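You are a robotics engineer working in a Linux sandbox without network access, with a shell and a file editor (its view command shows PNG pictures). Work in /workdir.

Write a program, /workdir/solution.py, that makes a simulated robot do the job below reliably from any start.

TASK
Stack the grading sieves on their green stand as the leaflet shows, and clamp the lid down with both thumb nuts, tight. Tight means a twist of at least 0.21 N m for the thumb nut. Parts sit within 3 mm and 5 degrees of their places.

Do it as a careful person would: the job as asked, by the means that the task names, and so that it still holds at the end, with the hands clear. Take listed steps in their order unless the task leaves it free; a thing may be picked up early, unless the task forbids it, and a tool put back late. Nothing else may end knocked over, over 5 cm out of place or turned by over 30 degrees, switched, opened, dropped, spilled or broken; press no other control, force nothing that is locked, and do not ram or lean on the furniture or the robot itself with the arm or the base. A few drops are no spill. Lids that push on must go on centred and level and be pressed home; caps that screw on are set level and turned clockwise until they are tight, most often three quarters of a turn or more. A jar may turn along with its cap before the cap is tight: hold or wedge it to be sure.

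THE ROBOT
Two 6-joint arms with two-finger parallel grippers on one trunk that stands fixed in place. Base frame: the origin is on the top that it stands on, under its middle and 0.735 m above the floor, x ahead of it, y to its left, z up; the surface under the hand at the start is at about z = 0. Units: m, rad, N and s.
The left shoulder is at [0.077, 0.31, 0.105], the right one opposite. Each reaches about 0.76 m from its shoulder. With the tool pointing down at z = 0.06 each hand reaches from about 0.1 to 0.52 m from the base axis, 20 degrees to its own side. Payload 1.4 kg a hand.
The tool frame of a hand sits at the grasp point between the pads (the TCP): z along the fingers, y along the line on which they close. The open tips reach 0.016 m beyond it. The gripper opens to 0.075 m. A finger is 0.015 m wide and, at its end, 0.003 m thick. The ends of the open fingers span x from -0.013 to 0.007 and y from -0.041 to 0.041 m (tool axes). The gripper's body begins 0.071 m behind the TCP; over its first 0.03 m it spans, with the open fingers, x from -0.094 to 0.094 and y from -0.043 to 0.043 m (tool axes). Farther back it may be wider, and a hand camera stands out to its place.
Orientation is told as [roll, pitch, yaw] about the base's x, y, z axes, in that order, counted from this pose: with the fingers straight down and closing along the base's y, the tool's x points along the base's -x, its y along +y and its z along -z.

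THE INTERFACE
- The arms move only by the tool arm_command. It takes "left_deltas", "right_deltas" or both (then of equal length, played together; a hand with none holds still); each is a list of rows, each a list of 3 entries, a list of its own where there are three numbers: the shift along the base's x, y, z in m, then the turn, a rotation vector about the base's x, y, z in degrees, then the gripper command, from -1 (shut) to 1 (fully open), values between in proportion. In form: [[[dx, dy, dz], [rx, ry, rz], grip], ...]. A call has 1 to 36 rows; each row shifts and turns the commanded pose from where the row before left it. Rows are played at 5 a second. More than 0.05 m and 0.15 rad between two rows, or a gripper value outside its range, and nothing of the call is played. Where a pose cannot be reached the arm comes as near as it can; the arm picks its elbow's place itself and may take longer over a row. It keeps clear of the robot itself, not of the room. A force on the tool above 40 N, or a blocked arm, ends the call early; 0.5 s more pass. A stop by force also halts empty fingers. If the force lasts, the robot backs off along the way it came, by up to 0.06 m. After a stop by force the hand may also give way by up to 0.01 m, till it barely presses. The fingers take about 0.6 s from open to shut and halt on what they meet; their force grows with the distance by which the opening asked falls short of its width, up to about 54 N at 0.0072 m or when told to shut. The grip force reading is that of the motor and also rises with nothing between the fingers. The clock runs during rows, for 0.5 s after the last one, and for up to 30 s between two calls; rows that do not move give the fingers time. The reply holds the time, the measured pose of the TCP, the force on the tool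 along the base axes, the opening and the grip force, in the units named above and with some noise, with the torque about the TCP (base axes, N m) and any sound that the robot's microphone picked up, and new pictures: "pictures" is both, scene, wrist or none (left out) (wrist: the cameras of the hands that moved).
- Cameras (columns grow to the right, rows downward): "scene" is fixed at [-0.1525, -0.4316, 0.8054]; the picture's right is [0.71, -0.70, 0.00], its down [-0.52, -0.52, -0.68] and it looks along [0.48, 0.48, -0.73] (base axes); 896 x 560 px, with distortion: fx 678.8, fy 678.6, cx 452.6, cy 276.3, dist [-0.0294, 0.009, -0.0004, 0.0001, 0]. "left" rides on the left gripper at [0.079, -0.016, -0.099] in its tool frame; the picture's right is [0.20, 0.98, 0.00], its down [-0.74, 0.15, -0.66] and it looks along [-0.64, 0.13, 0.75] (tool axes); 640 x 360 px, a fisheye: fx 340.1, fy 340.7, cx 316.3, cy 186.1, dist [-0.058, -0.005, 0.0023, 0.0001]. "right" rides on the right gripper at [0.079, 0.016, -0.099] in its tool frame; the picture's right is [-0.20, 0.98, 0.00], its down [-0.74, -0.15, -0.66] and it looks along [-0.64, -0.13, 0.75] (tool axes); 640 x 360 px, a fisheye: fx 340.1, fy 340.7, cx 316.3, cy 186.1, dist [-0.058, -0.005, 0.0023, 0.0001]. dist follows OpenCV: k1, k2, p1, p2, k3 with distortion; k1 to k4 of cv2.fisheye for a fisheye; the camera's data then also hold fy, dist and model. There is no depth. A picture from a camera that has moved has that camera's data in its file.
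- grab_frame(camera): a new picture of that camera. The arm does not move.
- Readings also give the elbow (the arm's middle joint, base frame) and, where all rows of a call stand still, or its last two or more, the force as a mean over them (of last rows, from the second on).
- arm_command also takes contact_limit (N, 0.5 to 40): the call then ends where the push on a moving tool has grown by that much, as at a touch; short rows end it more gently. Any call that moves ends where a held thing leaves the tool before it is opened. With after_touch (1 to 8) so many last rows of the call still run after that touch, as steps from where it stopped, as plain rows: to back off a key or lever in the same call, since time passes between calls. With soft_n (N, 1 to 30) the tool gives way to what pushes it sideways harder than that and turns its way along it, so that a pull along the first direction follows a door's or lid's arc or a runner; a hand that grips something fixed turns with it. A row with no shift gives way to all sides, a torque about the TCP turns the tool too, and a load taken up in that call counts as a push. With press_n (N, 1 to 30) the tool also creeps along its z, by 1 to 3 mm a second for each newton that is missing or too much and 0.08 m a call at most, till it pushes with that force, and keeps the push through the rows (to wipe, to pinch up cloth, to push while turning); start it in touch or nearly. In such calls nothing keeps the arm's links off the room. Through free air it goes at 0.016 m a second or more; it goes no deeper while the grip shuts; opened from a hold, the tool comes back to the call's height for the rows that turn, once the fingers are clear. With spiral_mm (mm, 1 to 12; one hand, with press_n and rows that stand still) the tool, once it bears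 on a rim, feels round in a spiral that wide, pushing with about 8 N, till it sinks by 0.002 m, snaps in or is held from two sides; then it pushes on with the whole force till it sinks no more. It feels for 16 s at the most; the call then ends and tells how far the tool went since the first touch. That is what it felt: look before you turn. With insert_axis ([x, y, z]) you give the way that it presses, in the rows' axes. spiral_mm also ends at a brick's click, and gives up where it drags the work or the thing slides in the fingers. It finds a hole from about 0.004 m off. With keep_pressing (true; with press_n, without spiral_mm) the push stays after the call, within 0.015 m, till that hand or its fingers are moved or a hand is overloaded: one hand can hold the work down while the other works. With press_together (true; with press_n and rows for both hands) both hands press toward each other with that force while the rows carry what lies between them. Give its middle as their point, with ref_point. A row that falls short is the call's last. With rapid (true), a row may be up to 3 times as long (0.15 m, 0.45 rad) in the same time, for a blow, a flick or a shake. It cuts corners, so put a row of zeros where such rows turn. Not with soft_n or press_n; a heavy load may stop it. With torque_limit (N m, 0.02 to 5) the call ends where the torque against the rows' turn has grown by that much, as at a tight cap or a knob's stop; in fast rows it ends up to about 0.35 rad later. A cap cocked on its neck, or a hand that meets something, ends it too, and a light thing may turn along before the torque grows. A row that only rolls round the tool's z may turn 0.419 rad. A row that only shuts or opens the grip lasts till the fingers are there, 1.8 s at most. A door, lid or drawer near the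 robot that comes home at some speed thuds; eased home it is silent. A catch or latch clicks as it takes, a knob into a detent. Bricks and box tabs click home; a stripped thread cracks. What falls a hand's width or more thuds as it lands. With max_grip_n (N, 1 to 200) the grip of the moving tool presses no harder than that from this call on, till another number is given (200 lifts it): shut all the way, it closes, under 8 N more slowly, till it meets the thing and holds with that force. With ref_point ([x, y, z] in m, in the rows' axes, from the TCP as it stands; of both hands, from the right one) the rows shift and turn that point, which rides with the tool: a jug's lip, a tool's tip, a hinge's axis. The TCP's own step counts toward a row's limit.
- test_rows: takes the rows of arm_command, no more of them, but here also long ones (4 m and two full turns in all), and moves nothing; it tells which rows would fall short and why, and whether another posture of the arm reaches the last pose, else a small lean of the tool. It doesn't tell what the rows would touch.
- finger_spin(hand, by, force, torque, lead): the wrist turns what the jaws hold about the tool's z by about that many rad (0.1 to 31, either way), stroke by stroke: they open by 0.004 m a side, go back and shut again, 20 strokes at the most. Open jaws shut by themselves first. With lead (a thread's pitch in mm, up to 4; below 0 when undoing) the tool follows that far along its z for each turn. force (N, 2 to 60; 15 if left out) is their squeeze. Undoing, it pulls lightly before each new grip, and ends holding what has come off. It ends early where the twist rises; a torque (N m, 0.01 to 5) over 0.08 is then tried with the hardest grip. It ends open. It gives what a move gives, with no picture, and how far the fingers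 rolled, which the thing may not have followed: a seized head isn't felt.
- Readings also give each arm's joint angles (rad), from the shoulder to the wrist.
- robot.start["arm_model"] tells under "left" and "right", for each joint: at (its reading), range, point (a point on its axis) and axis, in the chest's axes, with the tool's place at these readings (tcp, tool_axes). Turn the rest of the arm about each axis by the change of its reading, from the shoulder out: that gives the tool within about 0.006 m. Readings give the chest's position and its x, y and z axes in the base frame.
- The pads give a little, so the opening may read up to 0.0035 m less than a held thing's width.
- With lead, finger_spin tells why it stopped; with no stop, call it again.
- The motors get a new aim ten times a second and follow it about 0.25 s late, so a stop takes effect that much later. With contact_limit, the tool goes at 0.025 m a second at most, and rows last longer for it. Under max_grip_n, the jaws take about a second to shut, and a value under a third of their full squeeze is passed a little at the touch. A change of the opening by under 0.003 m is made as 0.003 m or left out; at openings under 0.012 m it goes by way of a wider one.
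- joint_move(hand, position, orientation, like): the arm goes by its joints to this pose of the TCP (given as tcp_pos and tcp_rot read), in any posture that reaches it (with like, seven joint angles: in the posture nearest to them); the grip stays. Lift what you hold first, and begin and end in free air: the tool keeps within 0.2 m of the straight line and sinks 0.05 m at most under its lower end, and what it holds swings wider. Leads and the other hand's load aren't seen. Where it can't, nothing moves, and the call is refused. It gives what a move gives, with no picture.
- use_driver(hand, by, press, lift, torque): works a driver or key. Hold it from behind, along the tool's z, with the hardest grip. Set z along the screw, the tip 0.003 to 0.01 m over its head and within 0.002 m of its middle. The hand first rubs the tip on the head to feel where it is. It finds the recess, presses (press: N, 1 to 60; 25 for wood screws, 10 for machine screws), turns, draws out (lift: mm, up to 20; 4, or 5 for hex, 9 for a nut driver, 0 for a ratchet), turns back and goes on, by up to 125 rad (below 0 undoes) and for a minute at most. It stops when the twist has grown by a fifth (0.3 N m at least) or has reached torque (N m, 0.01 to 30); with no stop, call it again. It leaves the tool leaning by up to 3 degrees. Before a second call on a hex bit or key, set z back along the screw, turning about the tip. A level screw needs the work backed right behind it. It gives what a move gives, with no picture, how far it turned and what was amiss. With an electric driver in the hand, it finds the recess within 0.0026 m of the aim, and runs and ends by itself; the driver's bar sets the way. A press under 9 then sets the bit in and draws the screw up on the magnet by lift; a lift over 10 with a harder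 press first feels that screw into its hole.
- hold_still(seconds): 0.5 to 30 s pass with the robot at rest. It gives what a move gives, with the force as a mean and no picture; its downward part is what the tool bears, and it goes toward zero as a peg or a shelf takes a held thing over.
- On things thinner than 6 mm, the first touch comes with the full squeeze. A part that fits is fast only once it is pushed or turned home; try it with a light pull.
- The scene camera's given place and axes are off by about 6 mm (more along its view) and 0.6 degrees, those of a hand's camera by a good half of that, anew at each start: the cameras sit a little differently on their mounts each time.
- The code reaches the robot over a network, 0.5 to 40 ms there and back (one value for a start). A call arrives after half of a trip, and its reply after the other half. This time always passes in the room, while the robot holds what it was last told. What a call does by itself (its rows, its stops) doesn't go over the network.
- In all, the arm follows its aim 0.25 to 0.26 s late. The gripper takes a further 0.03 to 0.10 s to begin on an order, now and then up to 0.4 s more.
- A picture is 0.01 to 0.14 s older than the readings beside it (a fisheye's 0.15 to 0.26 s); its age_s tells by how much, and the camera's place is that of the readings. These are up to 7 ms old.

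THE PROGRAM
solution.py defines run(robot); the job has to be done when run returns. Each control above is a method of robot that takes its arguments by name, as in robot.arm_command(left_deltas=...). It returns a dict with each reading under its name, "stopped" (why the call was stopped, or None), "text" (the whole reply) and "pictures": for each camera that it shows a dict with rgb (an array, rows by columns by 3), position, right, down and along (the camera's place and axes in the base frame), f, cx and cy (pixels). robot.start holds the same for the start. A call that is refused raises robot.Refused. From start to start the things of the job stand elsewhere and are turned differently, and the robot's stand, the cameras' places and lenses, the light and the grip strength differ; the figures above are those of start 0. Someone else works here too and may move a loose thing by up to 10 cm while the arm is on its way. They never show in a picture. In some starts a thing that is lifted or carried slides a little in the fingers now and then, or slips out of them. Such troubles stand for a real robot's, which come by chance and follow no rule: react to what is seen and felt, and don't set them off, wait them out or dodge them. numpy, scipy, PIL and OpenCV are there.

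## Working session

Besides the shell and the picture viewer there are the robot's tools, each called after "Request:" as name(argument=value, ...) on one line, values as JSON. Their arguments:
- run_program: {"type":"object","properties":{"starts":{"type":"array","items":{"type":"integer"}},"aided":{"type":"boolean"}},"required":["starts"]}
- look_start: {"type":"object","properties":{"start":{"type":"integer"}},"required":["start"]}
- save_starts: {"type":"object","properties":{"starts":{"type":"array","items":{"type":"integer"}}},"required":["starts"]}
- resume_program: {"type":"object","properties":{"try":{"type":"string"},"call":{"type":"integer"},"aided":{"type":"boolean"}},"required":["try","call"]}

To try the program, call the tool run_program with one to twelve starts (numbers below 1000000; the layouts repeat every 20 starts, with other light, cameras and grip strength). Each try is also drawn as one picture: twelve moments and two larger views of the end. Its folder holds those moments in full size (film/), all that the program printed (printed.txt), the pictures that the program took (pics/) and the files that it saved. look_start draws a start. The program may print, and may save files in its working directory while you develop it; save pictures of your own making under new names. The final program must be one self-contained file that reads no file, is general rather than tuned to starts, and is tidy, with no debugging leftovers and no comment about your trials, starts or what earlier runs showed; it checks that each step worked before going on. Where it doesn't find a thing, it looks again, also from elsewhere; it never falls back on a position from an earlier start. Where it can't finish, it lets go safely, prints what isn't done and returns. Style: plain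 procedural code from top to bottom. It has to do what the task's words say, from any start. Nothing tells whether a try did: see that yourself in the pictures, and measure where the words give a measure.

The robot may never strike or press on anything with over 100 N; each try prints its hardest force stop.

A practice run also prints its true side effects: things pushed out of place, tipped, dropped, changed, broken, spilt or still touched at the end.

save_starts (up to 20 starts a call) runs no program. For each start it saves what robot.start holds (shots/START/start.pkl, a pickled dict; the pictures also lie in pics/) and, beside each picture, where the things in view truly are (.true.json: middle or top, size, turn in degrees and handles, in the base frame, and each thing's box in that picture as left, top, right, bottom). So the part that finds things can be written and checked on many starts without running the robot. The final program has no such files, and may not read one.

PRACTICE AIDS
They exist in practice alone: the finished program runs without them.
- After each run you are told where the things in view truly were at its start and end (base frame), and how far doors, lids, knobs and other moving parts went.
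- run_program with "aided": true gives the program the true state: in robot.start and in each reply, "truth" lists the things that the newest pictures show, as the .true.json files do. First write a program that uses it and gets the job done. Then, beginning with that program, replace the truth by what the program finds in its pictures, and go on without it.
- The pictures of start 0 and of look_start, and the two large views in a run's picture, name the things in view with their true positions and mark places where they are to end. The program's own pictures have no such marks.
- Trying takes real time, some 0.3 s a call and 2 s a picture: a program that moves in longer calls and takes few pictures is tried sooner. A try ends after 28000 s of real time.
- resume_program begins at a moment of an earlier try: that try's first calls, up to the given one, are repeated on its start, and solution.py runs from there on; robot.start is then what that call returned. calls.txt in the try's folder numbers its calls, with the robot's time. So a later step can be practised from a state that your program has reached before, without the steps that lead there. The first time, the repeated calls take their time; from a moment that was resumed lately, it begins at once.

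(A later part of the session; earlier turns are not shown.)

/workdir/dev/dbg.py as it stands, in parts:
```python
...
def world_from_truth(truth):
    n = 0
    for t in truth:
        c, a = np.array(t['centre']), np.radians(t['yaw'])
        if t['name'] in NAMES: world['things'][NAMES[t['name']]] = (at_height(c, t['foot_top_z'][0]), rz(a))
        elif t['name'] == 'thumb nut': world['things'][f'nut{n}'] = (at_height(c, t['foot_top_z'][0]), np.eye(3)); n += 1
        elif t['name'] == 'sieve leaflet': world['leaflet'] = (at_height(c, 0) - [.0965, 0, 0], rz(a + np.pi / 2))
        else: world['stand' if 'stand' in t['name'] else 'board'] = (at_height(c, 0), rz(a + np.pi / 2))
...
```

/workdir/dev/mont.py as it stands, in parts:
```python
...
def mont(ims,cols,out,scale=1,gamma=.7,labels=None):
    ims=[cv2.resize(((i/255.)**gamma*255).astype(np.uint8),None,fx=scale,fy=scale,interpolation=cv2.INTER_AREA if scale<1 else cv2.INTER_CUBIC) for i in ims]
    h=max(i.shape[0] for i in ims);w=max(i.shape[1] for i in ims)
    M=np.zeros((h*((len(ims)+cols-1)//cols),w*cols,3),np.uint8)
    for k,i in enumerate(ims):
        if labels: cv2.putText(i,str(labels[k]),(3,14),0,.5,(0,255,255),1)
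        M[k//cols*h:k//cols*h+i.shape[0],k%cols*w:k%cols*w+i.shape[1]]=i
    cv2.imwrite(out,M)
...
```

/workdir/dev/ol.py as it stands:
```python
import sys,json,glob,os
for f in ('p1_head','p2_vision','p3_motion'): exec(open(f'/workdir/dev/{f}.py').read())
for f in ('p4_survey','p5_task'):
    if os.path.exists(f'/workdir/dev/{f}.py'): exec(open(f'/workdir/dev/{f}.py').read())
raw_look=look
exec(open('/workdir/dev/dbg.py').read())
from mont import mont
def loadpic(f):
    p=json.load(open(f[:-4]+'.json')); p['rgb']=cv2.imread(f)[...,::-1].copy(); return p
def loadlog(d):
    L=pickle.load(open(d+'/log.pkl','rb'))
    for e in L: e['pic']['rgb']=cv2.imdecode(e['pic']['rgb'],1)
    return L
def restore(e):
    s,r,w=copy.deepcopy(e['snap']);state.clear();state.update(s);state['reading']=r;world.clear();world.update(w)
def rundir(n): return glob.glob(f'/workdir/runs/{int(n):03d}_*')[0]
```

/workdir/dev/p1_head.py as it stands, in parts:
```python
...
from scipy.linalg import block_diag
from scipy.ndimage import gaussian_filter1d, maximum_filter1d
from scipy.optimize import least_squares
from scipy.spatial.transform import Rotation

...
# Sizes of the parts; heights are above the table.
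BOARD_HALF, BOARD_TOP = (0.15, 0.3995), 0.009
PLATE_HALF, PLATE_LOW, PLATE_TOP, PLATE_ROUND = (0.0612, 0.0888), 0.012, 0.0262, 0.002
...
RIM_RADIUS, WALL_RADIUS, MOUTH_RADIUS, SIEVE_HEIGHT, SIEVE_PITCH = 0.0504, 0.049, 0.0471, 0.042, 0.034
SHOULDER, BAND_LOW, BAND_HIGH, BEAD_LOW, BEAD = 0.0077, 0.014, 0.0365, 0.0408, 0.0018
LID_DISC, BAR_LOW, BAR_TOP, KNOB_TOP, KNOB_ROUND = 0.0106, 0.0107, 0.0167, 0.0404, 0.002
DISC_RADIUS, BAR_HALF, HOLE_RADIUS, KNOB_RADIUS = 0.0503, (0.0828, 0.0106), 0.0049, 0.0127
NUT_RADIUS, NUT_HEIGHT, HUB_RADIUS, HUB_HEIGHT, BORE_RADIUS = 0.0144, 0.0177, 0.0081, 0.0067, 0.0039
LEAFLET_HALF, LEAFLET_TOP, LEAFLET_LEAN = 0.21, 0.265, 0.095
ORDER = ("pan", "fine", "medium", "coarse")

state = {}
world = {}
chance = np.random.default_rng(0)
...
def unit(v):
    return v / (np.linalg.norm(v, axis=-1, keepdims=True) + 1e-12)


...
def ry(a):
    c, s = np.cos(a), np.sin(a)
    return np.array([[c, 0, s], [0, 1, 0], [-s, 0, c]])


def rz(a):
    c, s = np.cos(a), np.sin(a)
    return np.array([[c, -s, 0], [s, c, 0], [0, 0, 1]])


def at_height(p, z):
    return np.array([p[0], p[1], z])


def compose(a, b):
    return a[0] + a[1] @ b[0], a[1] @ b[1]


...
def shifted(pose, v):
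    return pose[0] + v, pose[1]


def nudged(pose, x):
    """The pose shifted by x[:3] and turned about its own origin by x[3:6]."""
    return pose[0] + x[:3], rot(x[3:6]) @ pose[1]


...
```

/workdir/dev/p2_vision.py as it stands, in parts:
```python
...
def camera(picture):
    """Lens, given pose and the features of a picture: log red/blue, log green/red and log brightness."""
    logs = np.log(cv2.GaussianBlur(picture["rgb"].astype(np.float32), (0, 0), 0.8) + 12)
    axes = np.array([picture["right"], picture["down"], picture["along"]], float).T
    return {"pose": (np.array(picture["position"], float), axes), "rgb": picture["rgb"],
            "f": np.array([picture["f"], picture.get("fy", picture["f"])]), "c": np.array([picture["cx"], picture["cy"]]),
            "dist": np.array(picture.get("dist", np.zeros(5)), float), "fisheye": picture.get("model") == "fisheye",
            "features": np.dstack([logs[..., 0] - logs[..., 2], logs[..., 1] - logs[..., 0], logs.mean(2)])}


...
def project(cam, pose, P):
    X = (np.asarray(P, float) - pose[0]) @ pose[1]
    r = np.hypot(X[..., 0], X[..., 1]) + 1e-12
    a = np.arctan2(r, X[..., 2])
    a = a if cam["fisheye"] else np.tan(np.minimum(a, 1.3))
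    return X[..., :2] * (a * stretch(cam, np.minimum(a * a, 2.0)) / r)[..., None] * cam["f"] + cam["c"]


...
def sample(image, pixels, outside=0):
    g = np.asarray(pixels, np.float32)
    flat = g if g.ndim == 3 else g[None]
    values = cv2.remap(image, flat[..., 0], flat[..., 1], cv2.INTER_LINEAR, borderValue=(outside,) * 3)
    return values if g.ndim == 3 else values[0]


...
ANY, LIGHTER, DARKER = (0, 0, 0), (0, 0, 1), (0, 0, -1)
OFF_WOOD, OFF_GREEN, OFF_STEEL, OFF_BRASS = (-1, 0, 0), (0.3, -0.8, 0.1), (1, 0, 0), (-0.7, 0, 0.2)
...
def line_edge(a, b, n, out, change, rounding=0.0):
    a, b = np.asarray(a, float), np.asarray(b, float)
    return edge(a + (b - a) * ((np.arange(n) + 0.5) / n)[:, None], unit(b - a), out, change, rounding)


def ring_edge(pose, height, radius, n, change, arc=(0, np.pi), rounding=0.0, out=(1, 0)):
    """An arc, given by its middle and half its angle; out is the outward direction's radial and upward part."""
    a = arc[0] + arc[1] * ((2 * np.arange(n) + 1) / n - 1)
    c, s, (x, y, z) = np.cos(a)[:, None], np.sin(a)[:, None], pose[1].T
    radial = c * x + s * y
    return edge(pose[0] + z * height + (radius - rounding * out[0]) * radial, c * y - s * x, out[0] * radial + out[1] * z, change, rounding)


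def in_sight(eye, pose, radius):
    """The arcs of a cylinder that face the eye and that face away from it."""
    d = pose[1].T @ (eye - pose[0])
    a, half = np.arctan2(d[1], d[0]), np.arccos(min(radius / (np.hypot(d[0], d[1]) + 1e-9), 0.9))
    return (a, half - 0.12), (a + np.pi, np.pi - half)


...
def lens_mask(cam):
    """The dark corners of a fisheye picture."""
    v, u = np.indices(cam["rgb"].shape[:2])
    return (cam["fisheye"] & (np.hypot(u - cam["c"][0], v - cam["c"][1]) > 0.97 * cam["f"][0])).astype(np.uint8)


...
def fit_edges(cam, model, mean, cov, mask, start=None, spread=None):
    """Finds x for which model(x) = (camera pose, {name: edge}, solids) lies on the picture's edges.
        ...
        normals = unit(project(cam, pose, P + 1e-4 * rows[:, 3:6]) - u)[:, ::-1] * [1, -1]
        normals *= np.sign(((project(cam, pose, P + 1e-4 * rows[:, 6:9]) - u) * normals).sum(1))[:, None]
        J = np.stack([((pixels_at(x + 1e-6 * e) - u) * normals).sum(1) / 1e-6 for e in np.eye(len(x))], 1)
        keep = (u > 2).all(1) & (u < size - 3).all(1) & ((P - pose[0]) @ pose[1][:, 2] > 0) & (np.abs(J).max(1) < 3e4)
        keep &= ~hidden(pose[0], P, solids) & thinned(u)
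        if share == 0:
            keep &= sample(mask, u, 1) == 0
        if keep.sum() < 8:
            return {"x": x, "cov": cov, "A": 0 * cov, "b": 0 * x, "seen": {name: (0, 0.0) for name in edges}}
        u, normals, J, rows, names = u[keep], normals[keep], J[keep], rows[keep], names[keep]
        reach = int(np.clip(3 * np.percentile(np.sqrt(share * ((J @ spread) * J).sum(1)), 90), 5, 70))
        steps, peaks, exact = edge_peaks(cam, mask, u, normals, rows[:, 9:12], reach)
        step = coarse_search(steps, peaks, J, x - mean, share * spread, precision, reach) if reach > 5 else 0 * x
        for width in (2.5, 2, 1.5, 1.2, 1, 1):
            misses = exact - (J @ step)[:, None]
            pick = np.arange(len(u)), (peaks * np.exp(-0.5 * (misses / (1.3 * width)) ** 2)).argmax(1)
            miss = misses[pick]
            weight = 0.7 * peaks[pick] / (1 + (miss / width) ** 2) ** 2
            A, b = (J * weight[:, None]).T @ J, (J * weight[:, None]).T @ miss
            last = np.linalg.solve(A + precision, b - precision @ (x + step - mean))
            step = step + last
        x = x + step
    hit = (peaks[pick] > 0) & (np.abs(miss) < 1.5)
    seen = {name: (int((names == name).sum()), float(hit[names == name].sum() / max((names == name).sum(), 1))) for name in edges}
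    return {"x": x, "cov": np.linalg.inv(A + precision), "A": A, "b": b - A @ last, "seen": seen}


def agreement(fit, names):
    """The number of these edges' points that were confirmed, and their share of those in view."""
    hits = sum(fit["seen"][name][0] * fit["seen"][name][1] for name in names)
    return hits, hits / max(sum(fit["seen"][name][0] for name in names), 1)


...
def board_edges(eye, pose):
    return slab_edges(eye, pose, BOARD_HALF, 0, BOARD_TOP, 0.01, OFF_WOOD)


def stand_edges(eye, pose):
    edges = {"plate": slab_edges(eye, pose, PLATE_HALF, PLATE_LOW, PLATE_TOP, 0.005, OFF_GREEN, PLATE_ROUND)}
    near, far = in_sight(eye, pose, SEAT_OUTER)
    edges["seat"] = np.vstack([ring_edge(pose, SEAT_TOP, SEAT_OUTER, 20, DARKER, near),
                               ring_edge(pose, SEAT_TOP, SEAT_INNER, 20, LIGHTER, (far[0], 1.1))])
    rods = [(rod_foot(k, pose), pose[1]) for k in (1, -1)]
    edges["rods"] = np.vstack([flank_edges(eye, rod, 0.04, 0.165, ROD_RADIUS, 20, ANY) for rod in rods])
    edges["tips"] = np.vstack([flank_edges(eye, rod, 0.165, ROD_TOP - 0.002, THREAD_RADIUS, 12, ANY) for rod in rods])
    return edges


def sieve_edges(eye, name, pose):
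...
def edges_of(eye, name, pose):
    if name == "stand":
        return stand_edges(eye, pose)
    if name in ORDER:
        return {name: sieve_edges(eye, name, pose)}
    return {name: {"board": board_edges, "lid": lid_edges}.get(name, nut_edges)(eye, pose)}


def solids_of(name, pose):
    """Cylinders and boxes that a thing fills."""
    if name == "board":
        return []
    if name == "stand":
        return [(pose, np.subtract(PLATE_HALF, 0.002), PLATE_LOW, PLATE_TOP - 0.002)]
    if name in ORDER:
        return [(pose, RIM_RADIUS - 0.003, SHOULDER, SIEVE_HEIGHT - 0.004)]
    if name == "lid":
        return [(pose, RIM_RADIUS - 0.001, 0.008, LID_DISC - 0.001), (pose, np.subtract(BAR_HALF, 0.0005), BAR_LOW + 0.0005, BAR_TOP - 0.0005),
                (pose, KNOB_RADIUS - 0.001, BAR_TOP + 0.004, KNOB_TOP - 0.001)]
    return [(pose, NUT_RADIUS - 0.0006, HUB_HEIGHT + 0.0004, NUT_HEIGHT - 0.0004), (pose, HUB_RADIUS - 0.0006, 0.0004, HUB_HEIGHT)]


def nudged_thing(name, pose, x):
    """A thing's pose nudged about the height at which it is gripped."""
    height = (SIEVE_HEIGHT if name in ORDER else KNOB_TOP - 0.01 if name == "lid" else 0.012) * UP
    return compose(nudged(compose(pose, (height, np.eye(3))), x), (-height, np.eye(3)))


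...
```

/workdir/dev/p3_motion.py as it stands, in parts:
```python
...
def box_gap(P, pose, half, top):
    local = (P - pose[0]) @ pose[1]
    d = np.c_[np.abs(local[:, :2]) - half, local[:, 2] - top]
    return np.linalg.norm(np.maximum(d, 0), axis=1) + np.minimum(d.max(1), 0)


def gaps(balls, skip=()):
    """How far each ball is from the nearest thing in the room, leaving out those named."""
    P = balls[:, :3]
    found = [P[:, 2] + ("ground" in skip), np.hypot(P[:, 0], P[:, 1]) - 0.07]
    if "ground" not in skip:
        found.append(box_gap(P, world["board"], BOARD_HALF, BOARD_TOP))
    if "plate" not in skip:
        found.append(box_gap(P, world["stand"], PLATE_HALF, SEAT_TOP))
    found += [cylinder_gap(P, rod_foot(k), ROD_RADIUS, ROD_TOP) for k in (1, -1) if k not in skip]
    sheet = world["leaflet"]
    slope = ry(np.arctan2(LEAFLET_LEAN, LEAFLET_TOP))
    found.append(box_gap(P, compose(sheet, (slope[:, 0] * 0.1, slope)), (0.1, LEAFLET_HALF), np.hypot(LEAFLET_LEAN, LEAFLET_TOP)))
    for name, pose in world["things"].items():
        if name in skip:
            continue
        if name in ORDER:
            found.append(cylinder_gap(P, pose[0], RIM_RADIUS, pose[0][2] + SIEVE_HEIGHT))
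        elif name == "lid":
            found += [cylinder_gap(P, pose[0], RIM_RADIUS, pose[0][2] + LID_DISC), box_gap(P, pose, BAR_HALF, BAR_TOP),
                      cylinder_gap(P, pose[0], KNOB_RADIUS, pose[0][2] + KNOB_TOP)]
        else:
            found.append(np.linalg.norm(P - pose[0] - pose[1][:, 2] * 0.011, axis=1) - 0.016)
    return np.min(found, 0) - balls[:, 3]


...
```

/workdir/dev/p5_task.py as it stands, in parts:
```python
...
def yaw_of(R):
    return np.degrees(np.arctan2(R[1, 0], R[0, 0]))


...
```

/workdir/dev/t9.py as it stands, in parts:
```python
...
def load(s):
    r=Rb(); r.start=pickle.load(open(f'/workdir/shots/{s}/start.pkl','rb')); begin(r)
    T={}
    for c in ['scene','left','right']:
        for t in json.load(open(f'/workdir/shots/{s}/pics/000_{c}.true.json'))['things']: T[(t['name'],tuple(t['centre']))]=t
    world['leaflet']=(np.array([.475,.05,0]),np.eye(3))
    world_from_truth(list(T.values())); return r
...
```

View /workdir/pics/m.png

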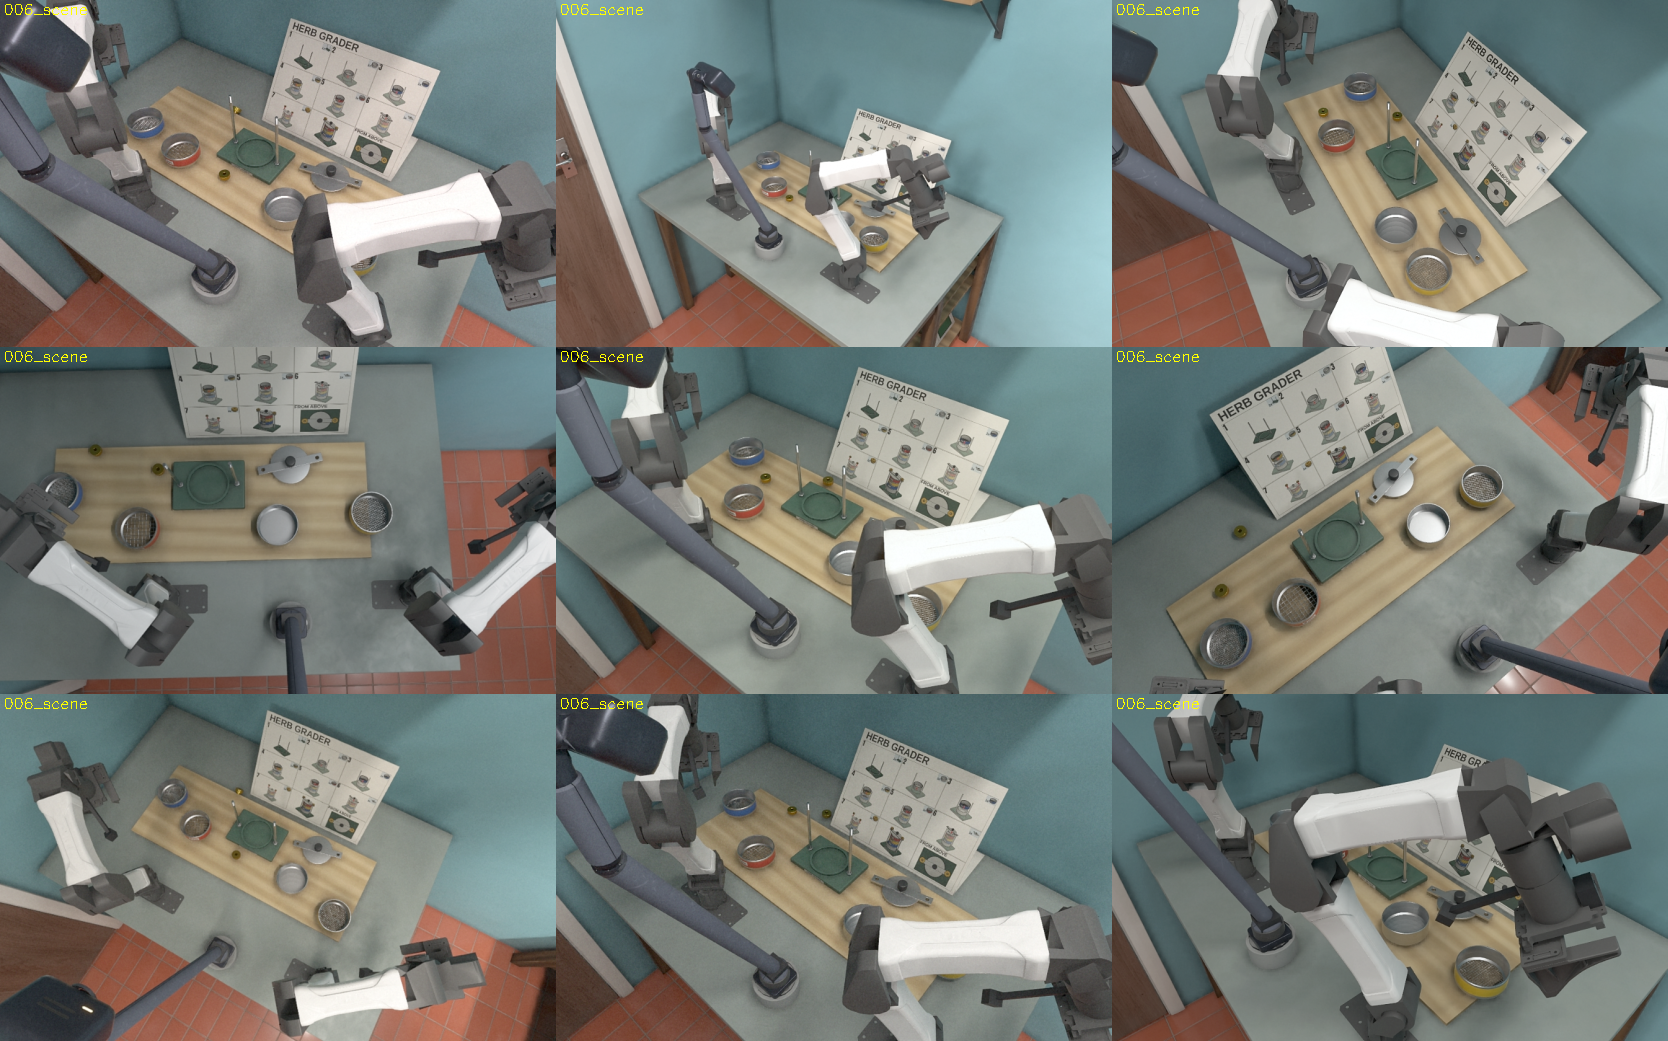

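```bash
cd /workdir/dev; cat > p4_survey.py <<'EOF'


# ---------------------------------------------------------------- finding things in a picture
# A view is a picture whose camera pose is known: {"cam", "eye", "mask"}.

CELL = 0.002
TABLE = np.dstack(np.mgrid[0.0:0.8:CELL, -0.7:0.8:CELL])
BAND_COLOURS = {"pan": (-0.15, 0.05), "fine": (-1.0, 0.4), "medium": (0.7, -0.08), "coarse": (0.6, -0.65)}


def from_above(view, z):
    """The picture's features as a map of the level at height z, and where that map is valid."""
    pixels = project(view["cam"], view["eye"], np.dstack([TABLE, np.full(TABLE.shape[:2], z)]))
    return sample(view["cam"]["features"], pixels), sample(view["mask"], pixels, 1) == 0


def around(reach):
    """Offsets of the cells of a map filter, as complex numbers."""
    steps = np.arange(-int(reach / CELL), int(reach / CELL) + 1) * CELL
    return steps[:, None] + 1j * steps[None, :]


def mean_over(image, shape):
    return cv2.filter2D(image.astype(np.float32), -1, (shape / np.abs(shape).sum()).astype(np.float32))


def best_cells(score, least, count, apart):
    cells = np.argwhere((score > least) & (score == maximum_filter(score, int(2 * apart / CELL))))
    return sorted(map(tuple, cells), key=lambda cell: -score[cell])[:count]


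def fixture_at(xy, yaw):
    stand = np.array([xy[0], xy[1], 0.0]), rz(yaw)
    return {"stand": stand, "board": shifted(stand, -STAND_AHEAD * stand[1][:, 0])}


def find_fixture(cam):
    """Finds the board with the green stand in a scene picture, and with it the camera's exact pose."""
    view = {"cam": cam, "eye": cam["pose"], "mask": lens_mask(cam)}
    features, valid = from_above(view, PLATE_TOP - 0.004)
    wooden = np.clip(features @ OFF_GREEN, -0.4, 0.4) * valid
    scores, yaws = [], np.radians(np.arange(-80, 91, 10))
    for yaw in yaws:
        local = around(0.14) * np.exp(-1j * yaw)
        beyond = np.maximum(np.abs(local.real) - PLATE_HALF[0], np.abs(local.imag) - PLATE_HALF[1])
        scores.append(mean_over(wooden, np.abs(beyond - 0.016) < 0.01) - mean_over(wooden, beyond < -0.004))
    cov, fits = np.diag([0.005 ** 2] * 3 + [0.008 ** 2] * 3 + [0.008 ** 2] * 2 + [0.06 ** 2]), []

    def model(x):
        eye, poses = nudged(cam["pose"], x), fixture_at(x[6:8], x[8])
        return eye, {**stand_edges(eye[0], poses["stand"]), "board": board_edges(eye[0], poses["board"])}, solids_of("stand", poses["stand"])

    for cell in best_cells(np.max(scores, 0), 0.1, 2, 0.06):
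        mean = np.r_[np.zeros(6), TABLE[cell], yaws[np.argmax([score[cell] for score in scores])]]
        fits += [fit_edges(cam, model, mean, cov, view["mask"], spread=cov * scale) for scale in (1, 1, 2)]
    fit = max(fits, key=lambda fit: agreement(fit, fit["seen"])[0], default=None)
    if not fit or agreement(fit, ["plate", "seat"])[1] < 0.55 or agreement(fit, ["board"])[1] < 0.3:
        return False
    world.update(fixture_at(fit["x"][6:8], fit["x"][8]))
    state["scene"] = nudged(cam["pose"], fit["x"])
    return True


def scene_view(picture):
    cam = camera(picture)
    return {"cam": cam, "eye": state["scene"], "mask": lens_mask(cam)}


def fit_thing(view, name, pose, spreads):
    """Fits one thing to a view. Returns how well it agrees (0 to 1), the points in view, and its pose."""
    loose = np.flatnonzero(spreads)
    others = [solid for other, at in {"stand": world["stand"], **world["things"]}.items() if other != name for solid in solids_of(other, at)]

    def pose_at(x):
        return nudged_thing(name, pose, np.eye(6)[:, loose] @ x)

    def model(x):
        return view["eye"], edges_of(view["eye"][0], name, pose_at(x)), solids_of(name, pose_at(x)) + others

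    fit = fit_edges(view["cam"], model, np.zeros(len(loose)), np.diag(np.square(spreads)[loose]), view["mask"])
    return fit["quality"], fit["seen"][name][0], pose_at(fit["x"])


def find_leaflet(view):
    """Finds the leaflet, which stands behind the board."""
    fits = [fit_thing(view, "leaflet", compose(world["board"], (np.array([BOARD_HALF[0] + 0.03, y, 0]), np.eye(3))), [0.012, 0.015, 0, 0, 0, 0.03])
            for y in np.arange(-0.33, 0.34, 0.03)]
    world["leaflet"] = max(fits, key=lambda fit: fit[0] * fit[1])[2]


def ground_at(p):
    """The height of the surface under a point."""
    if box_gap(at_height(p, 0)[None], world["stand"], PLATE_HALF, 1)[0] < 0:
        return PLATE_TOP
    return BOARD_TOP * (box_gap(at_height(p, 0)[None], world["board"], BOARD_HALF, 1)[0] < 0)


def vacant(p, radius):
    """Whether a thing of this radius could lie here beside those that are known."""
    sizes = {name: NUT_RADIUS if name in NUTS else RIM_RADIUS for name in world["things"]}
    beside = [np.linalg.norm(world["things"][name][0][:2] - p[:2]) - size for name, size in sizes.items()]
    return min(beside + [leaflet_gap(at_height(p, 0.005)[None])[0]]) > radius - 0.01


def wood_colour(view):
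    P = world["board"][0] + np.c_[chance.uniform(-1, 1, (600, 2)) * BOARD_HALF, np.full(600, BOARD_TOP)] @ world["board"][1].T
    pixels = project(view["cam"], view["eye"], P)
    found = sample(view["cam"]["features"], pixels)[sample(view["mask"], pixels, 1) == 0]
    wooden = found[(found[:, 0] > 0.2) & (found[:, 1] > -0.4)]
    return np.median(wooden, 0) if len(wooden) > 20 else np.array([0.45, -0.15, 4.6])


def band_name(view, pose):
    """Which of the round parts this is, by the colour of its side; None if the view does not show that clearly."""
    arc = in_sight(view["eye"][0], pose, RIM_RADIUS)[0][0], 0.9
    heights = np.linspace(BAND_LOW + 0.003, BAND_HIGH - 0.003, 5)
    pixels = np.array([project(view["cam"], view["eye"], ring_edge(pose, z, RIM_RADIUS, 21, ANY, arc)[:, :3]) for z in heights])
    visible = (sample(view["mask"], pixels, 1) == 0).all(0)
    if visible.sum() < 8 or np.linalg.norm(pixels[0] - pixels[-1], axis=1).mean() < 3.5:
        return None
    colours = (sample(view["cam"]["features"], pixels)[:, visible] - wood_colour(view))[..., :2].reshape(-1, 1, 2)
    votes = np.bincount(np.linalg.norm(colours - [BAND_COLOURS[name] for name in ORDER], axis=2).argmin(1), minlength=4) / len(colours)
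    if votes[0] > 0.85:
        return "pan"
    return ORDER[1 + votes[1:].argmax()] if votes[1:].max() > 0.45 else None


def ring_places(view, height, radius):
    """Where a ring of this radius lies at this height above the board, the likeliest place first."""
    features, valid = from_above(view, BOARD_TOP + height)
    slope = np.gradient(features, axis=0) + 1j * np.gradient(features, axis=1)
    grain = (slope ** 2).sum(2)
    grain *= cv2.erode(valid.astype(np.uint8), np.ones((3, 3))) / (np.abs(grain) + 0.04 ** 2)
    offsets = around(radius + 0.01)
    ring = np.exp(-0.5 * ((np.abs(offsets) - radius) / 0.002) ** 2) * unit(offsets[..., None])[..., 0] ** 2
    score = (mean_over(grain.real, ring.real) + mean_over(grain.imag, ring.imag)) * 2 / np.pi
    places = [TABLE[cell] for cell in best_cells(score, 0.15, 10, 0.02)]
    return [at_height(p, ground_at(p)) for p in places]


def find_sieves(view):
    for p in ring_places(view, SIEVE_HEIGHT - 0.001, RIM_RADIUS - 0.001):
        if vacant(p, RIM_RADIUS):
            pose = fit_thing(view, "round part", (p, np.eye(3)), [0.003, 0.003, 0, 0, 0, 0])[2]
            name = band_name(view, pose)
            if name and name not in world["things"]:
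                quality, points, pose = fit_thing(view, name, pose, [0.002, 0.002, 0, 0, 0, 0])
                note("sieve", name, quality, points, pose)
                if quality > 0.55 and points > 30:
                    world["things"][name] = pose


def find_lid(view):
    fits = [fit_thing(view, "lid", (p, rz(yaw)), [0.003, 0.003, 0, 0, 0, 0.15])
            for p in [p for p in ring_places(view, LID_DISC, DISC_RADIUS) if vacant(p, RIM_RADIUS)][:3] for yaw in np.arange(0, 3.1, 0.35)]
    quality, points, pose = max((fit for fit in fits if fit[1] > 40), key=lambda fit: fit[0], default=(0, 0, None))
    note("lid", "lid", quality, points, pose)
    if quality > 0.55:
        world["things"]["lid"] = pose


def find_nuts(view):
    """Nuts are small spots that are yellower than all around them."""
    features, valid = from_above(view, 0.02)
    features = features - wood_colour(view)
    yellow = np.clip(features[..., 0] + features[..., 1] - np.abs(features[..., 1]), -0.05, 0.6) * valid
    offsets = np.abs(around(0.05))
    score = mean_over(yellow, offsets < 0.012) - 2 * np.maximum(mean_over(yellow, np.abs(offsets - 0.04) < 0.01), 0)
    for cell in best_cells(score, 0.08, 8, 0.018):
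        missing = [name for name in NUTS if name not in world["things"]]
        if vacant(TABLE[cell], NUT_RADIUS):
            quality, points, pose = fit_thing(view, "nut", (at_height(TABLE[cell], ground_at(TABLE[cell])), np.eye(3)), [0.004, 0.004, 0, 0, 0, 0])
            note("nut", round(float(score[cell]), 2), quality, points, pose)
            if missing and quality > 0.3:
                world["things"][missing[0]] = pose


def survey(view):
    """Adds the things that the view shows to those that are known."""
    for names, finder in ((ORDER, find_sieves), (["lid"], find_lid), (NUTS, find_nuts)):
        if any(name not in world["things"] for name in names):
            finder(view)
EOF
python3 - <<'EOF'
import re
s=open('p1_head.py').read()
s=s.replace("import gaussian_filter1d, maximum_filter1d","import gaussian_filter1d, maximum_filter, maximum_filter1d").replace("from scipy.optimize import least_squares\n","")
s=s.replace("BOARD_HALF, BOARD_TOP = (0.15, 0.3995), 0.009","BOARD_HALF, BOARD_TOP, STAND_AHEAD = (0.15, 0.3995), 0.009, 0.04")
s=s.replace('ORDER = ("pan", "fine", "medium", "coarse")','ORDER = ("pan", "fine", "medium", "coarse")\nROUND_PARTS = ORDER + ("round part",)\nNUTS = ("first nut", "second nut")')
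open('p1_head.py','w').write(s)
s=open('p2_vision.py').read()
s=s.replace('''"b": 0 * x, "seen"''','''"b": 0 * x, "quality": 0.0, "seen"''')
s=s.replace('''    return {"x": x, "cov": np.linalg.inv(A + precision), "A": A, "b": b - A @ last, "seen": seen}''','''    quality = float((peaks[pick] * np.exp(-0.5 * miss ** 2)).mean())
    return {"x": x, "cov": np.linalg.inv(A + precision), "A": A, "b": b - A @ last, "quality": quality, "seen": seen}''')
s=s.replace('''def stand_edges(eye, pose):''','''def leaflet_edges(eye, pose):
    corners = [pose[0] + pose[1] @ [LEAFLET_LEAN * up, LEAFLET_HALF * side, LEAFLET_TOP * up] for up, side in ((0, 1), (0, -1), (1, -1), (1, 1))]
    return np.vstack([line_edge(a, b, 30, unit(a + b - corners[0] - corners[2]), DARKER) for a, b in zip(corners, corners[1:] + corners[:1])])


def stand_edges(eye, pose):''')
s=s.replace('''    if name in ORDER:
        return {name: sieve_edges(eye, name, pose)}
    return {name: {"board": board_edges, "lid": lid_edges}.get(name, nut_edges)(eye, pose)}''','''    if name in ROUND_PARTS:
        return {name: sieve_edges(eye, name, pose)}
    return {name: {"board": board_edges, "leaflet": leaflet_edges, "lid": lid_edges}.get(name, nut_edges)(eye, pose)}''')
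s=s.replace('''    if name == "board":
        return []''','''    if name in ("board", "leaflet"):
        return []''')
s=s.replace('''    if name in ORDER:
        return [(pose, RIM_RADIUS - 0.003''','''    if name in ROUND_PARTS:
        return [(pose, RIM_RADIUS - 0.003''')
open('p2_vision.py','w').write(s)
s=open('p3_motion.py').read()
s=s.replace('''def gaps(balls, skip=()):''','''def leaflet_gap(P):
    slope = ry(np.arctan2(LEAFLET_LEAN, LEAFLET_TOP))
    return box_gap(P, compose(world["leaflet"], (slope[:, 0] * 0.1, slope)), (0.1, LEAFLET_HALF), np.hypot(LEAFLET_LEAN, LEAFLET_TOP))


def gaps(balls, skip=()):''')
s=s.replace('''    sheet = world["leaflet"]
    slope = ry(np.arctan2(LEAFLET_LEAN, LEAFLET_TOP))
    found.append(box_gap(P, compose(sheet, (slope[:, 0] * 0.1, slope)), (0.1, LEAFLET_HALF), np.hypot(LEAFLET_LEAN, LEAFLET_TOP)))
''','''    found.append(leaflet_gap(P))
''')
open('p3_motion.py','w').write(s)
EOF
cat > t15.py <<'EOF'
exec(open('/workdir/dev/t9.py').read().split("def wall_grip")[0])
NOTES=[]
def note(*a): NOTES.append(a)
def truth_world(s):
    r=load(s); W=copy.deepcopy(world)
    if os.path.exists(f'/workdir/runs/017_start{s}/scene.pkl'):
        p,T=pickle.load(open(f'/workdir/runs/017_start{s}/scene.pkl','rb'))[0]
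        old=W['things']; world['things']={}; world_from_truth(T)
        for k,v in world['things'].items():
            if not any(np.linalg.norm(v[0]-o[0])<.01 for o in old.values()): old[k+'x' if k in old else k]=v
    return r,W
def judge(W,shift):
    out=''
    for kind,name,q,n,pose in NOTES:
        if pose is None: continue
        k,d=min(((k,np.linalg.norm(pose[0][:2]-shift[:2]-v[0][:2])) for k,v in W['things'].items()),key=lambda a:a[1])
        good=d<.015 and (k==name or (kind=='nut' and k.startswith('nut')))
        out+=f" {name}:{q:.2f}/{n}"+(f"({d*1e3:.0f})" if good else f"!!{k if d<.03 else np.round(pose[0][:2],2)}")
    NOTES.clear(); return out
if __name__=='__main__':
  for s in map(int,sys.argv[1:]):
    r,W=truth_world(s); world.clear(); world.update(things={},stack=[])
    t=time.time(); cam=camera(r.start['pictures']['scene']); ok=find_fixture(cam)
    if not ok: print(s,'NO FIXTURE'); continue
    view=scene_view(r.start['pictures']['scene']); find_leaflet(view); shift=world['stand'][0]-W['stand'][0]
    t1=time.time(); survey(view)
    print(s,np.round(shift[:2]*1e3),round(yaw_of(world['stand'][1]),1),'leaf',np.round((world['leaflet'][0]-W['leaflet'][0]-shift)[:2]*1e3),'%.1f %.1fs'%(t1-t,time.time()-t1),judge(W,shift),'MISSING',[k for k in ORDER+('lid',)+NUTS if k not in world['things']])
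EOF
python3 t15.py $(seq 0 19)
```

```text
0 [ 3. -3.] 0.3 leaf [  4. -10.] 1.4 0.9s  pan:0.70/114(1) coarse:0.67/144(1) fine:0.28/146!![0.37 0.07] fine:0.58/138(3) lid:0.31/160!![0.4  0.09] 0.54:0.73/31(3) 0.54:0.87/31(2) 0.38:0.32/39!![ 0.3 -0.3] MISSING ['medium', 'lid']
1 NO FIXTURE
2 [-13.  -4.] 0.1 leaf [  4. -14.] 1.2 0.7s  coarse:0.67/118(2) pan:0.65/93(2) fine:0.17/120!![0.31 0.02] fine:0.51/110(5) medium:0.38/130(2) lid:0.48/98!![0.36 0.4 ] 0.56:0.51/26!![ 0.21 -0.29] 0.52:0.80/23(2) 0.41:0.35/23!!nut1 MISSING ['fine', 'medium', 'lid']
3 [4. 1.] -0.1 leaf [ 0. 71.] 1.4 0.9s  pan:0.68/112(1) medium:0.78/150(1) coarse:0.70/141(0) fine:0.63/135(0) lid:0.77/183(1) 0.5:0.82/32(2) 0.49:0.90/29(0) MISSING []
4 [1. 0.] -0.4 leaf [ 0. -0.] 1.2 1.1s  pan:0.24/114!!fine lid:0.51/184!!medium 0.52:0.86/31(1) 0.45:0.86/33(2) MISSING ['pan', 'fine', 'medium', 'coarse', 'lid']
5 NO FIXTURE
6 NO FIXTURE
7 NO FIXTURE
8 [0. 4.] -0.0 leaf [ 3. -9.] 1.4 0.9s  pan:0.69/112(2) coarse:0.68/141(1) fine:0.18/143!![0.33 0.14] fine:0.59/134(2) lid:0.78/171(2) 0.51:0.79/28(1) 0.44:0.39/29(12) 0.32:0.37/36!![ 0.26 -0.23] MISSING ['medium']
9 [-5.  0.] 0.3 leaf [  4. -14.] 1.5 1.1s  medium:0.71/154(2) coarse:0.70/136(1) fine:0.15/144!![0.31 0.02] fine:0.61/132(3) pan:0.35/115(2) pan:0.30/113!![ 0.36 -0.18] lid:0.41/181(0) 0.55:0.84/28(3) 0.47:0.32/32(14) MISSING ['pan', 'lid']
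10 NO FIXTURE
11 NO FIXTURE
12 [4. 9.] 0.3 leaf [  3. -24.] 1.4 0.9s  pan:0.68/114(1) coarse:0.68/137(2) fine:0.17/143!![0.33 0.19] fine:0.56/134(3) lid:0.77/173(1) 0.54:0.81/29(2) 0.52:0.33/30(10) 0.3:0.23/39!![ 0.23 -0.18] MISSING ['medium']
13 [7. 2.] -0.0 leaf [ 2. -6.] 1.4 0.8s  pan:0.71/107(1) medium:0.71/148(1) fine:0.17/139!![0.39 0.19] coarse:0.66/137(0) lid:0.82/156(1) 0.53:0.86/29(1) 0.46:0.55/26(1) MISSING ['fine']
14 [6. 2.] 0.6 leaf [ 4. -1.] 1.4 0.9s  pan:0.71/106(1) medium:0.59/143(2) coarse:0.70/142(3) fine:0.30/136!![0.37 0.09] lid:0.80/131(1) 0.51:0.77/27(5) 0.51:0.78/25(4) MISSING ['fine']
15 NO FIXTURE
16 NO FIXTURE
17 NO FIXTURE
18 NO FIXTURE
19 [4. 1.] 0.2 leaf [ 3. -3.] 1.4 0.9s  pan:0.69/110(1) coarse:0.71/139(1) fine:0.17/141!![0.38 0.08] fine:0.62/137(2) lid:0.79/166(1) 0.51:0.81/28(2) 0.37:0.43/29(12) 0.24:0.46/35!![ 0.24 -0.24] MISSING ['medium']
```

```bash
cd /workdir/dev; cat > t16.py <<'EOF'
exec(open('/workdir/dev/t15.py').read().split("if __name__")[0])
ims=[]
for s in (1,5,6,7,10,16):
    r,W=truth_world(s); cam=camera(r.start['pictures']['scene'])
    view = {"cam": cam, "eye": cam["pose"], "mask": lens_mask(cam)}
    F,valid=from_above(view,.022)
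    w=F@OFF_GREEN
    ims.append(cv2.cvtColor((np.clip(w+.1,0,1)*255).astype(np.uint8)[::-1,::-1],cv2.COLOR_GRAY2BGR))
    _f=fit_edges
    def fit_edges(*a,**k):
        f=_f(*a,**k); print(s,np.round(a[2][6:],3),np.round(W['stand'][0][:2],3),np.round(f['x'],3),{k:(n,round(q,2)) for k,(n,q) in f['seen'].items()}); return f
    find_fixture(cam); fit_edges=_f
mont(ims,2,'/workdir/pics/m.png',1)
EOF
python3 t16.py
```

```text
1 [ 0.014 -0.374  0.698] [0.341 0.146] [ 0.001  0.001  0.     0.001 -0.002  0.     0.012 -0.375  0.706] {'plate': (6, 0.0), 'seat': (0, 0.0), 'rods': (0, 0.0), 'tips': (0, 0.0), 'board': (81, 0.06)}
1 [ 0.014 -0.374  0.698] [0.341 0.146] [ 0.     0.     0.     0.    -0.001  0.     0.013 -0.374  0.693] {'plate': (12, 0.0), 'seat': (0, 0.0), 'rods': (0, 0.0), 'tips': (0, 0.0), 'board': (82, 0.05)}
1 [ 0.014 -0.374  0.698] [0.341 0.146] [ 0.     0.     0.     0.    -0.     0.     0.014 -0.374  0.693] {'plate': (12, 0.0), 'seat': (0, 0.0), 'rods': (0, 0.0), 'tips': (0, 0.0), 'board': (82, 0.05)}
1 [ 0.742  0.45  -0.524] [0.341 0.146] [ 0.002 -0.003 -0.001 -0.006  0.001 -0.012  0.737  0.457 -0.465] {'plate': (79, 0.05), 'seat': (36, 0.08), 'rods': (78, 0.44), 'tips': (11, 0.18), 'board': (205, 0.12)}
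1 [ 0.742  0.45  -0.524] [0.341 0.146] [ 0.002 -0.001 -0.    -0.002 -0.001 -0.008  0.737  0.454 -0.46 ] {'plate': (80, 0.09), 'seat': (36, 0.11), 'rods': (80, 0.42), 'tips': (13, 0.0), 'board': (209, 0.11)}
1 [ 0.742  0.45  -0.524] [0.341 0.146] [ 0.002 -0.003 -0.001 -0.005  0.001 -0.012  0.736  0.456 -0.464] {'plate': (79, 0.06), 'seat': (36, 0.11), 'rods': (79, 0.44), 'tips': (11, 0.18), 'board': (205, 0.11)}
5 [ 0.778  0.448 -0.873] [0.341 0.146] [-0.    -0.    -0.001 -0.007 -0.003  0.001  0.778  0.448 -0.917] {'plate': (77, 0.29), 'seat': (37, 0.03), 'rods': (80, 0.25), 'tips': (17, 0.29), 'board': (207, 0.08)}
5 [ 0.778  0.448 -0.873] [0.341 0.146] [ 0.    -0.    -0.001 -0.007 -0.003  0.     0.778  0.448 -0.917] {'plate': (77, 0.29), 'seat': (37, 0.03), 'rods': (80, 0.25), 'tips': (17, 0.29), 'board': (208, 0.08)}
5 [ 0.778  0.448 -0.873] [0.341 0.146] [ 0.003 -0.003  0.    -0.009 -0.006 -0.014  0.769  0.455 -0.92 ] {'plate': (78, 0.08), 'seat': (38, 0.11), 'rods': (80, 0.61), 'tips': (19, 0.21), 'board': (207, 0.06)}
5 [0.718 0.658 0.   ] [0.341 0.146] [-0.002 -0.002 -0.001  0.006  0.007  0.002  0.724  0.662 -0.008] {'plate': (81, 0.46), 'seat': (35, 0.09), 'rods': (76, 0.22), 'tips': (10, 0.0), 'board': (220, 0.07)}
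5 [0.718 0.658 0.   ] [0.341 0.146] [-0.     0.    -0.001 -0.005  0.004  0.     0.718  0.658  0.011] {'plate': (81, 0.33), 'seat': (37, 0.24), 'rods': (74, 0.15), 'tips': (8, 0.0), 'board': (220, 0.07)}
5 [0.718 0.658 0.   ] [0.341 0.146] [-0.002 -0.001 -0.001  0.005  0.006  0.002  0.723  0.661 -0.004] {'plate': (82, 0.44), 'seat': (35, 0.11), 'rods': (76, 0.22), 'tips': (10, 0.0), 'board': (220, 0.07)}
6 [0.798 0.226 1.571] [0.391 0.096] [-0.001 -0.    -0.001 -0.     0.004  0.001  0.801  0.226  1.514] {'plate': (116, 0.41), 'seat': (40, 0.03), 'rods': (80, 0.0), 'tips': (25, 0.08), 'board': (192, 0.01)}
6 [0.798 0.226 1.571] [0.391 0.096] [-0.001 -0.    -0.001 -0.     0.004  0.001  0.801  0.226  1.514] {'plate': (116, 0.41), 'seat': (40, 0.03), 'rods': (80, 0.0), 'tips': (25, 0.08), 'board': (192, 0.01)}
6 [0.798 0.226 1.571] [0.391 0.096] [-0.001 -0.    -0.001 -0.     0.004  0.001  0.801  0.226  1.514] {'plate': (116, 0.41), 'seat': (40, 0.03), 'rods': (80, 0.0), 'tips': (25, 0.08), 'board': (192, 0.01)}
6 [ 0.016  0.252 -0.698] [0.391 0.096] [-0.001  0.001 -0.     0.002  0.001 -0.     0.017  0.25  -0.694] {'plate': (36, 0.0), 'seat': (0, 0.0), 'rods': (0, 0.0), 'tips': (0, 0.0), 'board': (91, 0.08)}
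6 [ 0.016  0.252 -0.698] [0.391 0.096] [-0.     0.001 -0.     0.002  0.001 -0.     0.017  0.25  -0.694] {'plate': (36, 0.0), 'seat': (0, 0.0), 'rods': (0, 0.0), 'tips': (0, 0.0), 'board': (91, 0.05)}
6 [ 0.016  0.252 -0.698] [0.391 0.096] [ 0.     0.001 -0.     0.003 -0.001  0.     0.015  0.25  -0.706] {'plate': (16, 0.0), 'seat': (0, 0.0), 'rods': (0, 0.0), 'tips': (0, 0.0), 'board': (90, 0.03)}
7 [ 0.    -0.7   -1.222] [0.391 0.096] [ 0.     0.    -0.     0.001 -0.001  0.    -0.001 -0.701 -1.215] {'plate': (0, 0.0), 'seat': (0, 0.0), 'rods': (0, 0.0), 'tips': (0, 0.0), 'board': (92, 0.07)}
7 [ 0.    -0.7   -1.222] [0.391 0.096] [ 0.    -0.    -0.     0.    -0.     0.    -0.    -0.7   -1.224] {'plate': (7, 0.0), 'seat': (0, 0.0), 'rods': (0, 0.0), 'tips': (0, 0.0), 'board': (93, 0.08)}
7 [ 0.    -0.7   -1.222] [0.391 0.096] [ 0.     0.    -0.     0.001 -0.001  0.    -0.001 -0.701 -1.215] {'plate': (1, 0.0), 'seat': (0, 0.0), 'rods': (0, 0.0), 'tips': (0, 0.0), 'board': (92, 0.07)}
7 [ 0.798 -0.28   1.571] [0.391 0.096] [-0.     0.001  0.     0.002  0.     0.002  0.799 -0.282  1.548] {'plate': (94, 0.4), 'seat': (39, 0.0), 'rods': (67, 0.06), 'tips': (18, 0.0), 'board': (220, 0.02)}
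7 [ 0.798 -0.28   1.571] [0.391 0.096] [-0.     0.001  0.     0.002  0.     0.002  0.799 -0.282  1.548] {'plate': (93, 0.41), 'seat': (39, 0.0), 'rods': (67, 0.06), 'tips': (18, 0.0), 'board': (220, 0.02)}
7 [ 0.798 -0.28   1.571] [0.391 0.096] [ 0.     0.001 -0.002  0.005  0.002  0.001  0.797 -0.283  1.616] {'plate': (93, 0.25), 'seat': (39, 0.0), 'rods': (68, 0.0), 'tips': (20, 0.0), 'board': (220, 0.07)}
10 [0.798 0.492 1.571] [0.391 0.096] [-0.001  0.001 -0.001  0.001  0.006  0.005  0.8    0.488  1.57 ] {'plate': (89, 0.3), 'seat': (37, 0.0), 'rods': (50, 0.14), 'tips': (0, 0.0), 'board': (173, 0.03)}
10 [0.798 0.492 1.571] [0.391 0.096] [-0.001  0.001 -0.001  0.001  0.006  0.005  0.8    0.488  1.57 ] {'plate': (89, 0.3), 'seat': (37, 0.0), 'rods': (50, 0.14), 'tips': (0, 0.0), 'board': (173, 0.03)}
10 [0.798 0.492 1.571] [0.391 0.096] [-0.001  0.001 -0.001  0.001  0.006  0.005  0.801  0.489  1.57 ] {'plate': (89, 0.3), 'seat': (37, 0.0), 'rods': (50, 0.14), 'tips': (0, 0.0), 'board': (173, 0.03)}
10 [ 0.018 -0.262  0.873] [0.391 0.096] [-0.     0.001  0.     0.002  0.     0.001  0.018 -0.264  0.844] {'plate': (0, 0.0), 'seat': (0, 0.0), 'rods': (0, 0.0), 'tips': (0, 0.0), 'board': (88, 0.03)}
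10 [ 0.018 -0.262  0.873] [0.391 0.096] [-0.     0.001  0.     0.002  0.     0.001  0.018 -0.264  0.845] {'plate': (0, 0.0), 'seat': (0, 0.0), 'rods': (0, 0.0), 'tips': (0, 0.0), 'board': (88, 0.03)}
10 [ 0.018 -0.262  0.873] [0.391 0.096] [-0.001  0.001  0.001  0.003  0.002  0.001  0.021 -0.264  0.865] {'plate': (21, 0.0), 'seat': (0, 0.0), 'rods': (0, 0.0), 'tips': (0, 0.0), 'board': (89, 0.03)}
16 [0.242 0.798 0.   ] [0.391 0.146] [-0.     0.002  0.003  0.013 -0.001  0.003  0.243  0.793 -0.083] {'plate': (83, 0.24), 'seat': (38, 0.47), 'rods': (80, 0.05), 'tips': (22, 0.0), 'board': (217, 0.09)}
16 [0.242 0.798 0.   ] [0.391 0.146] [-0.     0.002  0.003  0.013 -0.001  0.003  0.243  0.794 -0.086] {'plate': (83, 0.23), 'seat': (38, 0.45), 'rods': (79, 0.05), 'tips': (21, 0.0), 'board': (218, 0.1)}
16 [0.242 0.798 0.   ] [0.391 0.146] [-0.     0.002  0.003  0.013 -0.001  0.003  0.243  0.794 -0.086] {'plate': (83, 0.23), 'seat': (38, 0.45), 'rods': (80, 0.05), 'tips': (22, 0.0), 'board': (219, 0.09)}
16 [ 0.798 -0.206  1.571] [0.391 0.146] [-0.002 -0.001 -0.    -0.001  0.004 -0.004  0.802 -0.204  1.765] {'plate': (112, 0.38), 'seat': (40, 0.0), 'rods': (80, 0.0), 'tips': (23, 0.0), 'board': (150, 0.03)}
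16 [ 0.798 -0.206  1.571] [0.391 0.146] [ 0.    -0.001 -0.001 -0.002  0.001 -0.002  0.798 -0.204  1.606] {'plate': (115, 0.17), 'seat': (40, 0.0), 'rods': (80, 0.0), 'tips': (24, 0.0), 'board': (153, 0.05)}
16 [ 0.798 -0.206  1.571] [0.391 0.146] [ 0.    -0.002 -0.001 -0.005  0.001 -0.005  0.798 -0.2    1.587] {'plate': (115, 0.22), 'seat': (40, 0.0), 'rods': (80, 0.0), 'tips': (24, 0.0), 'board': (160, 0.03)}
```

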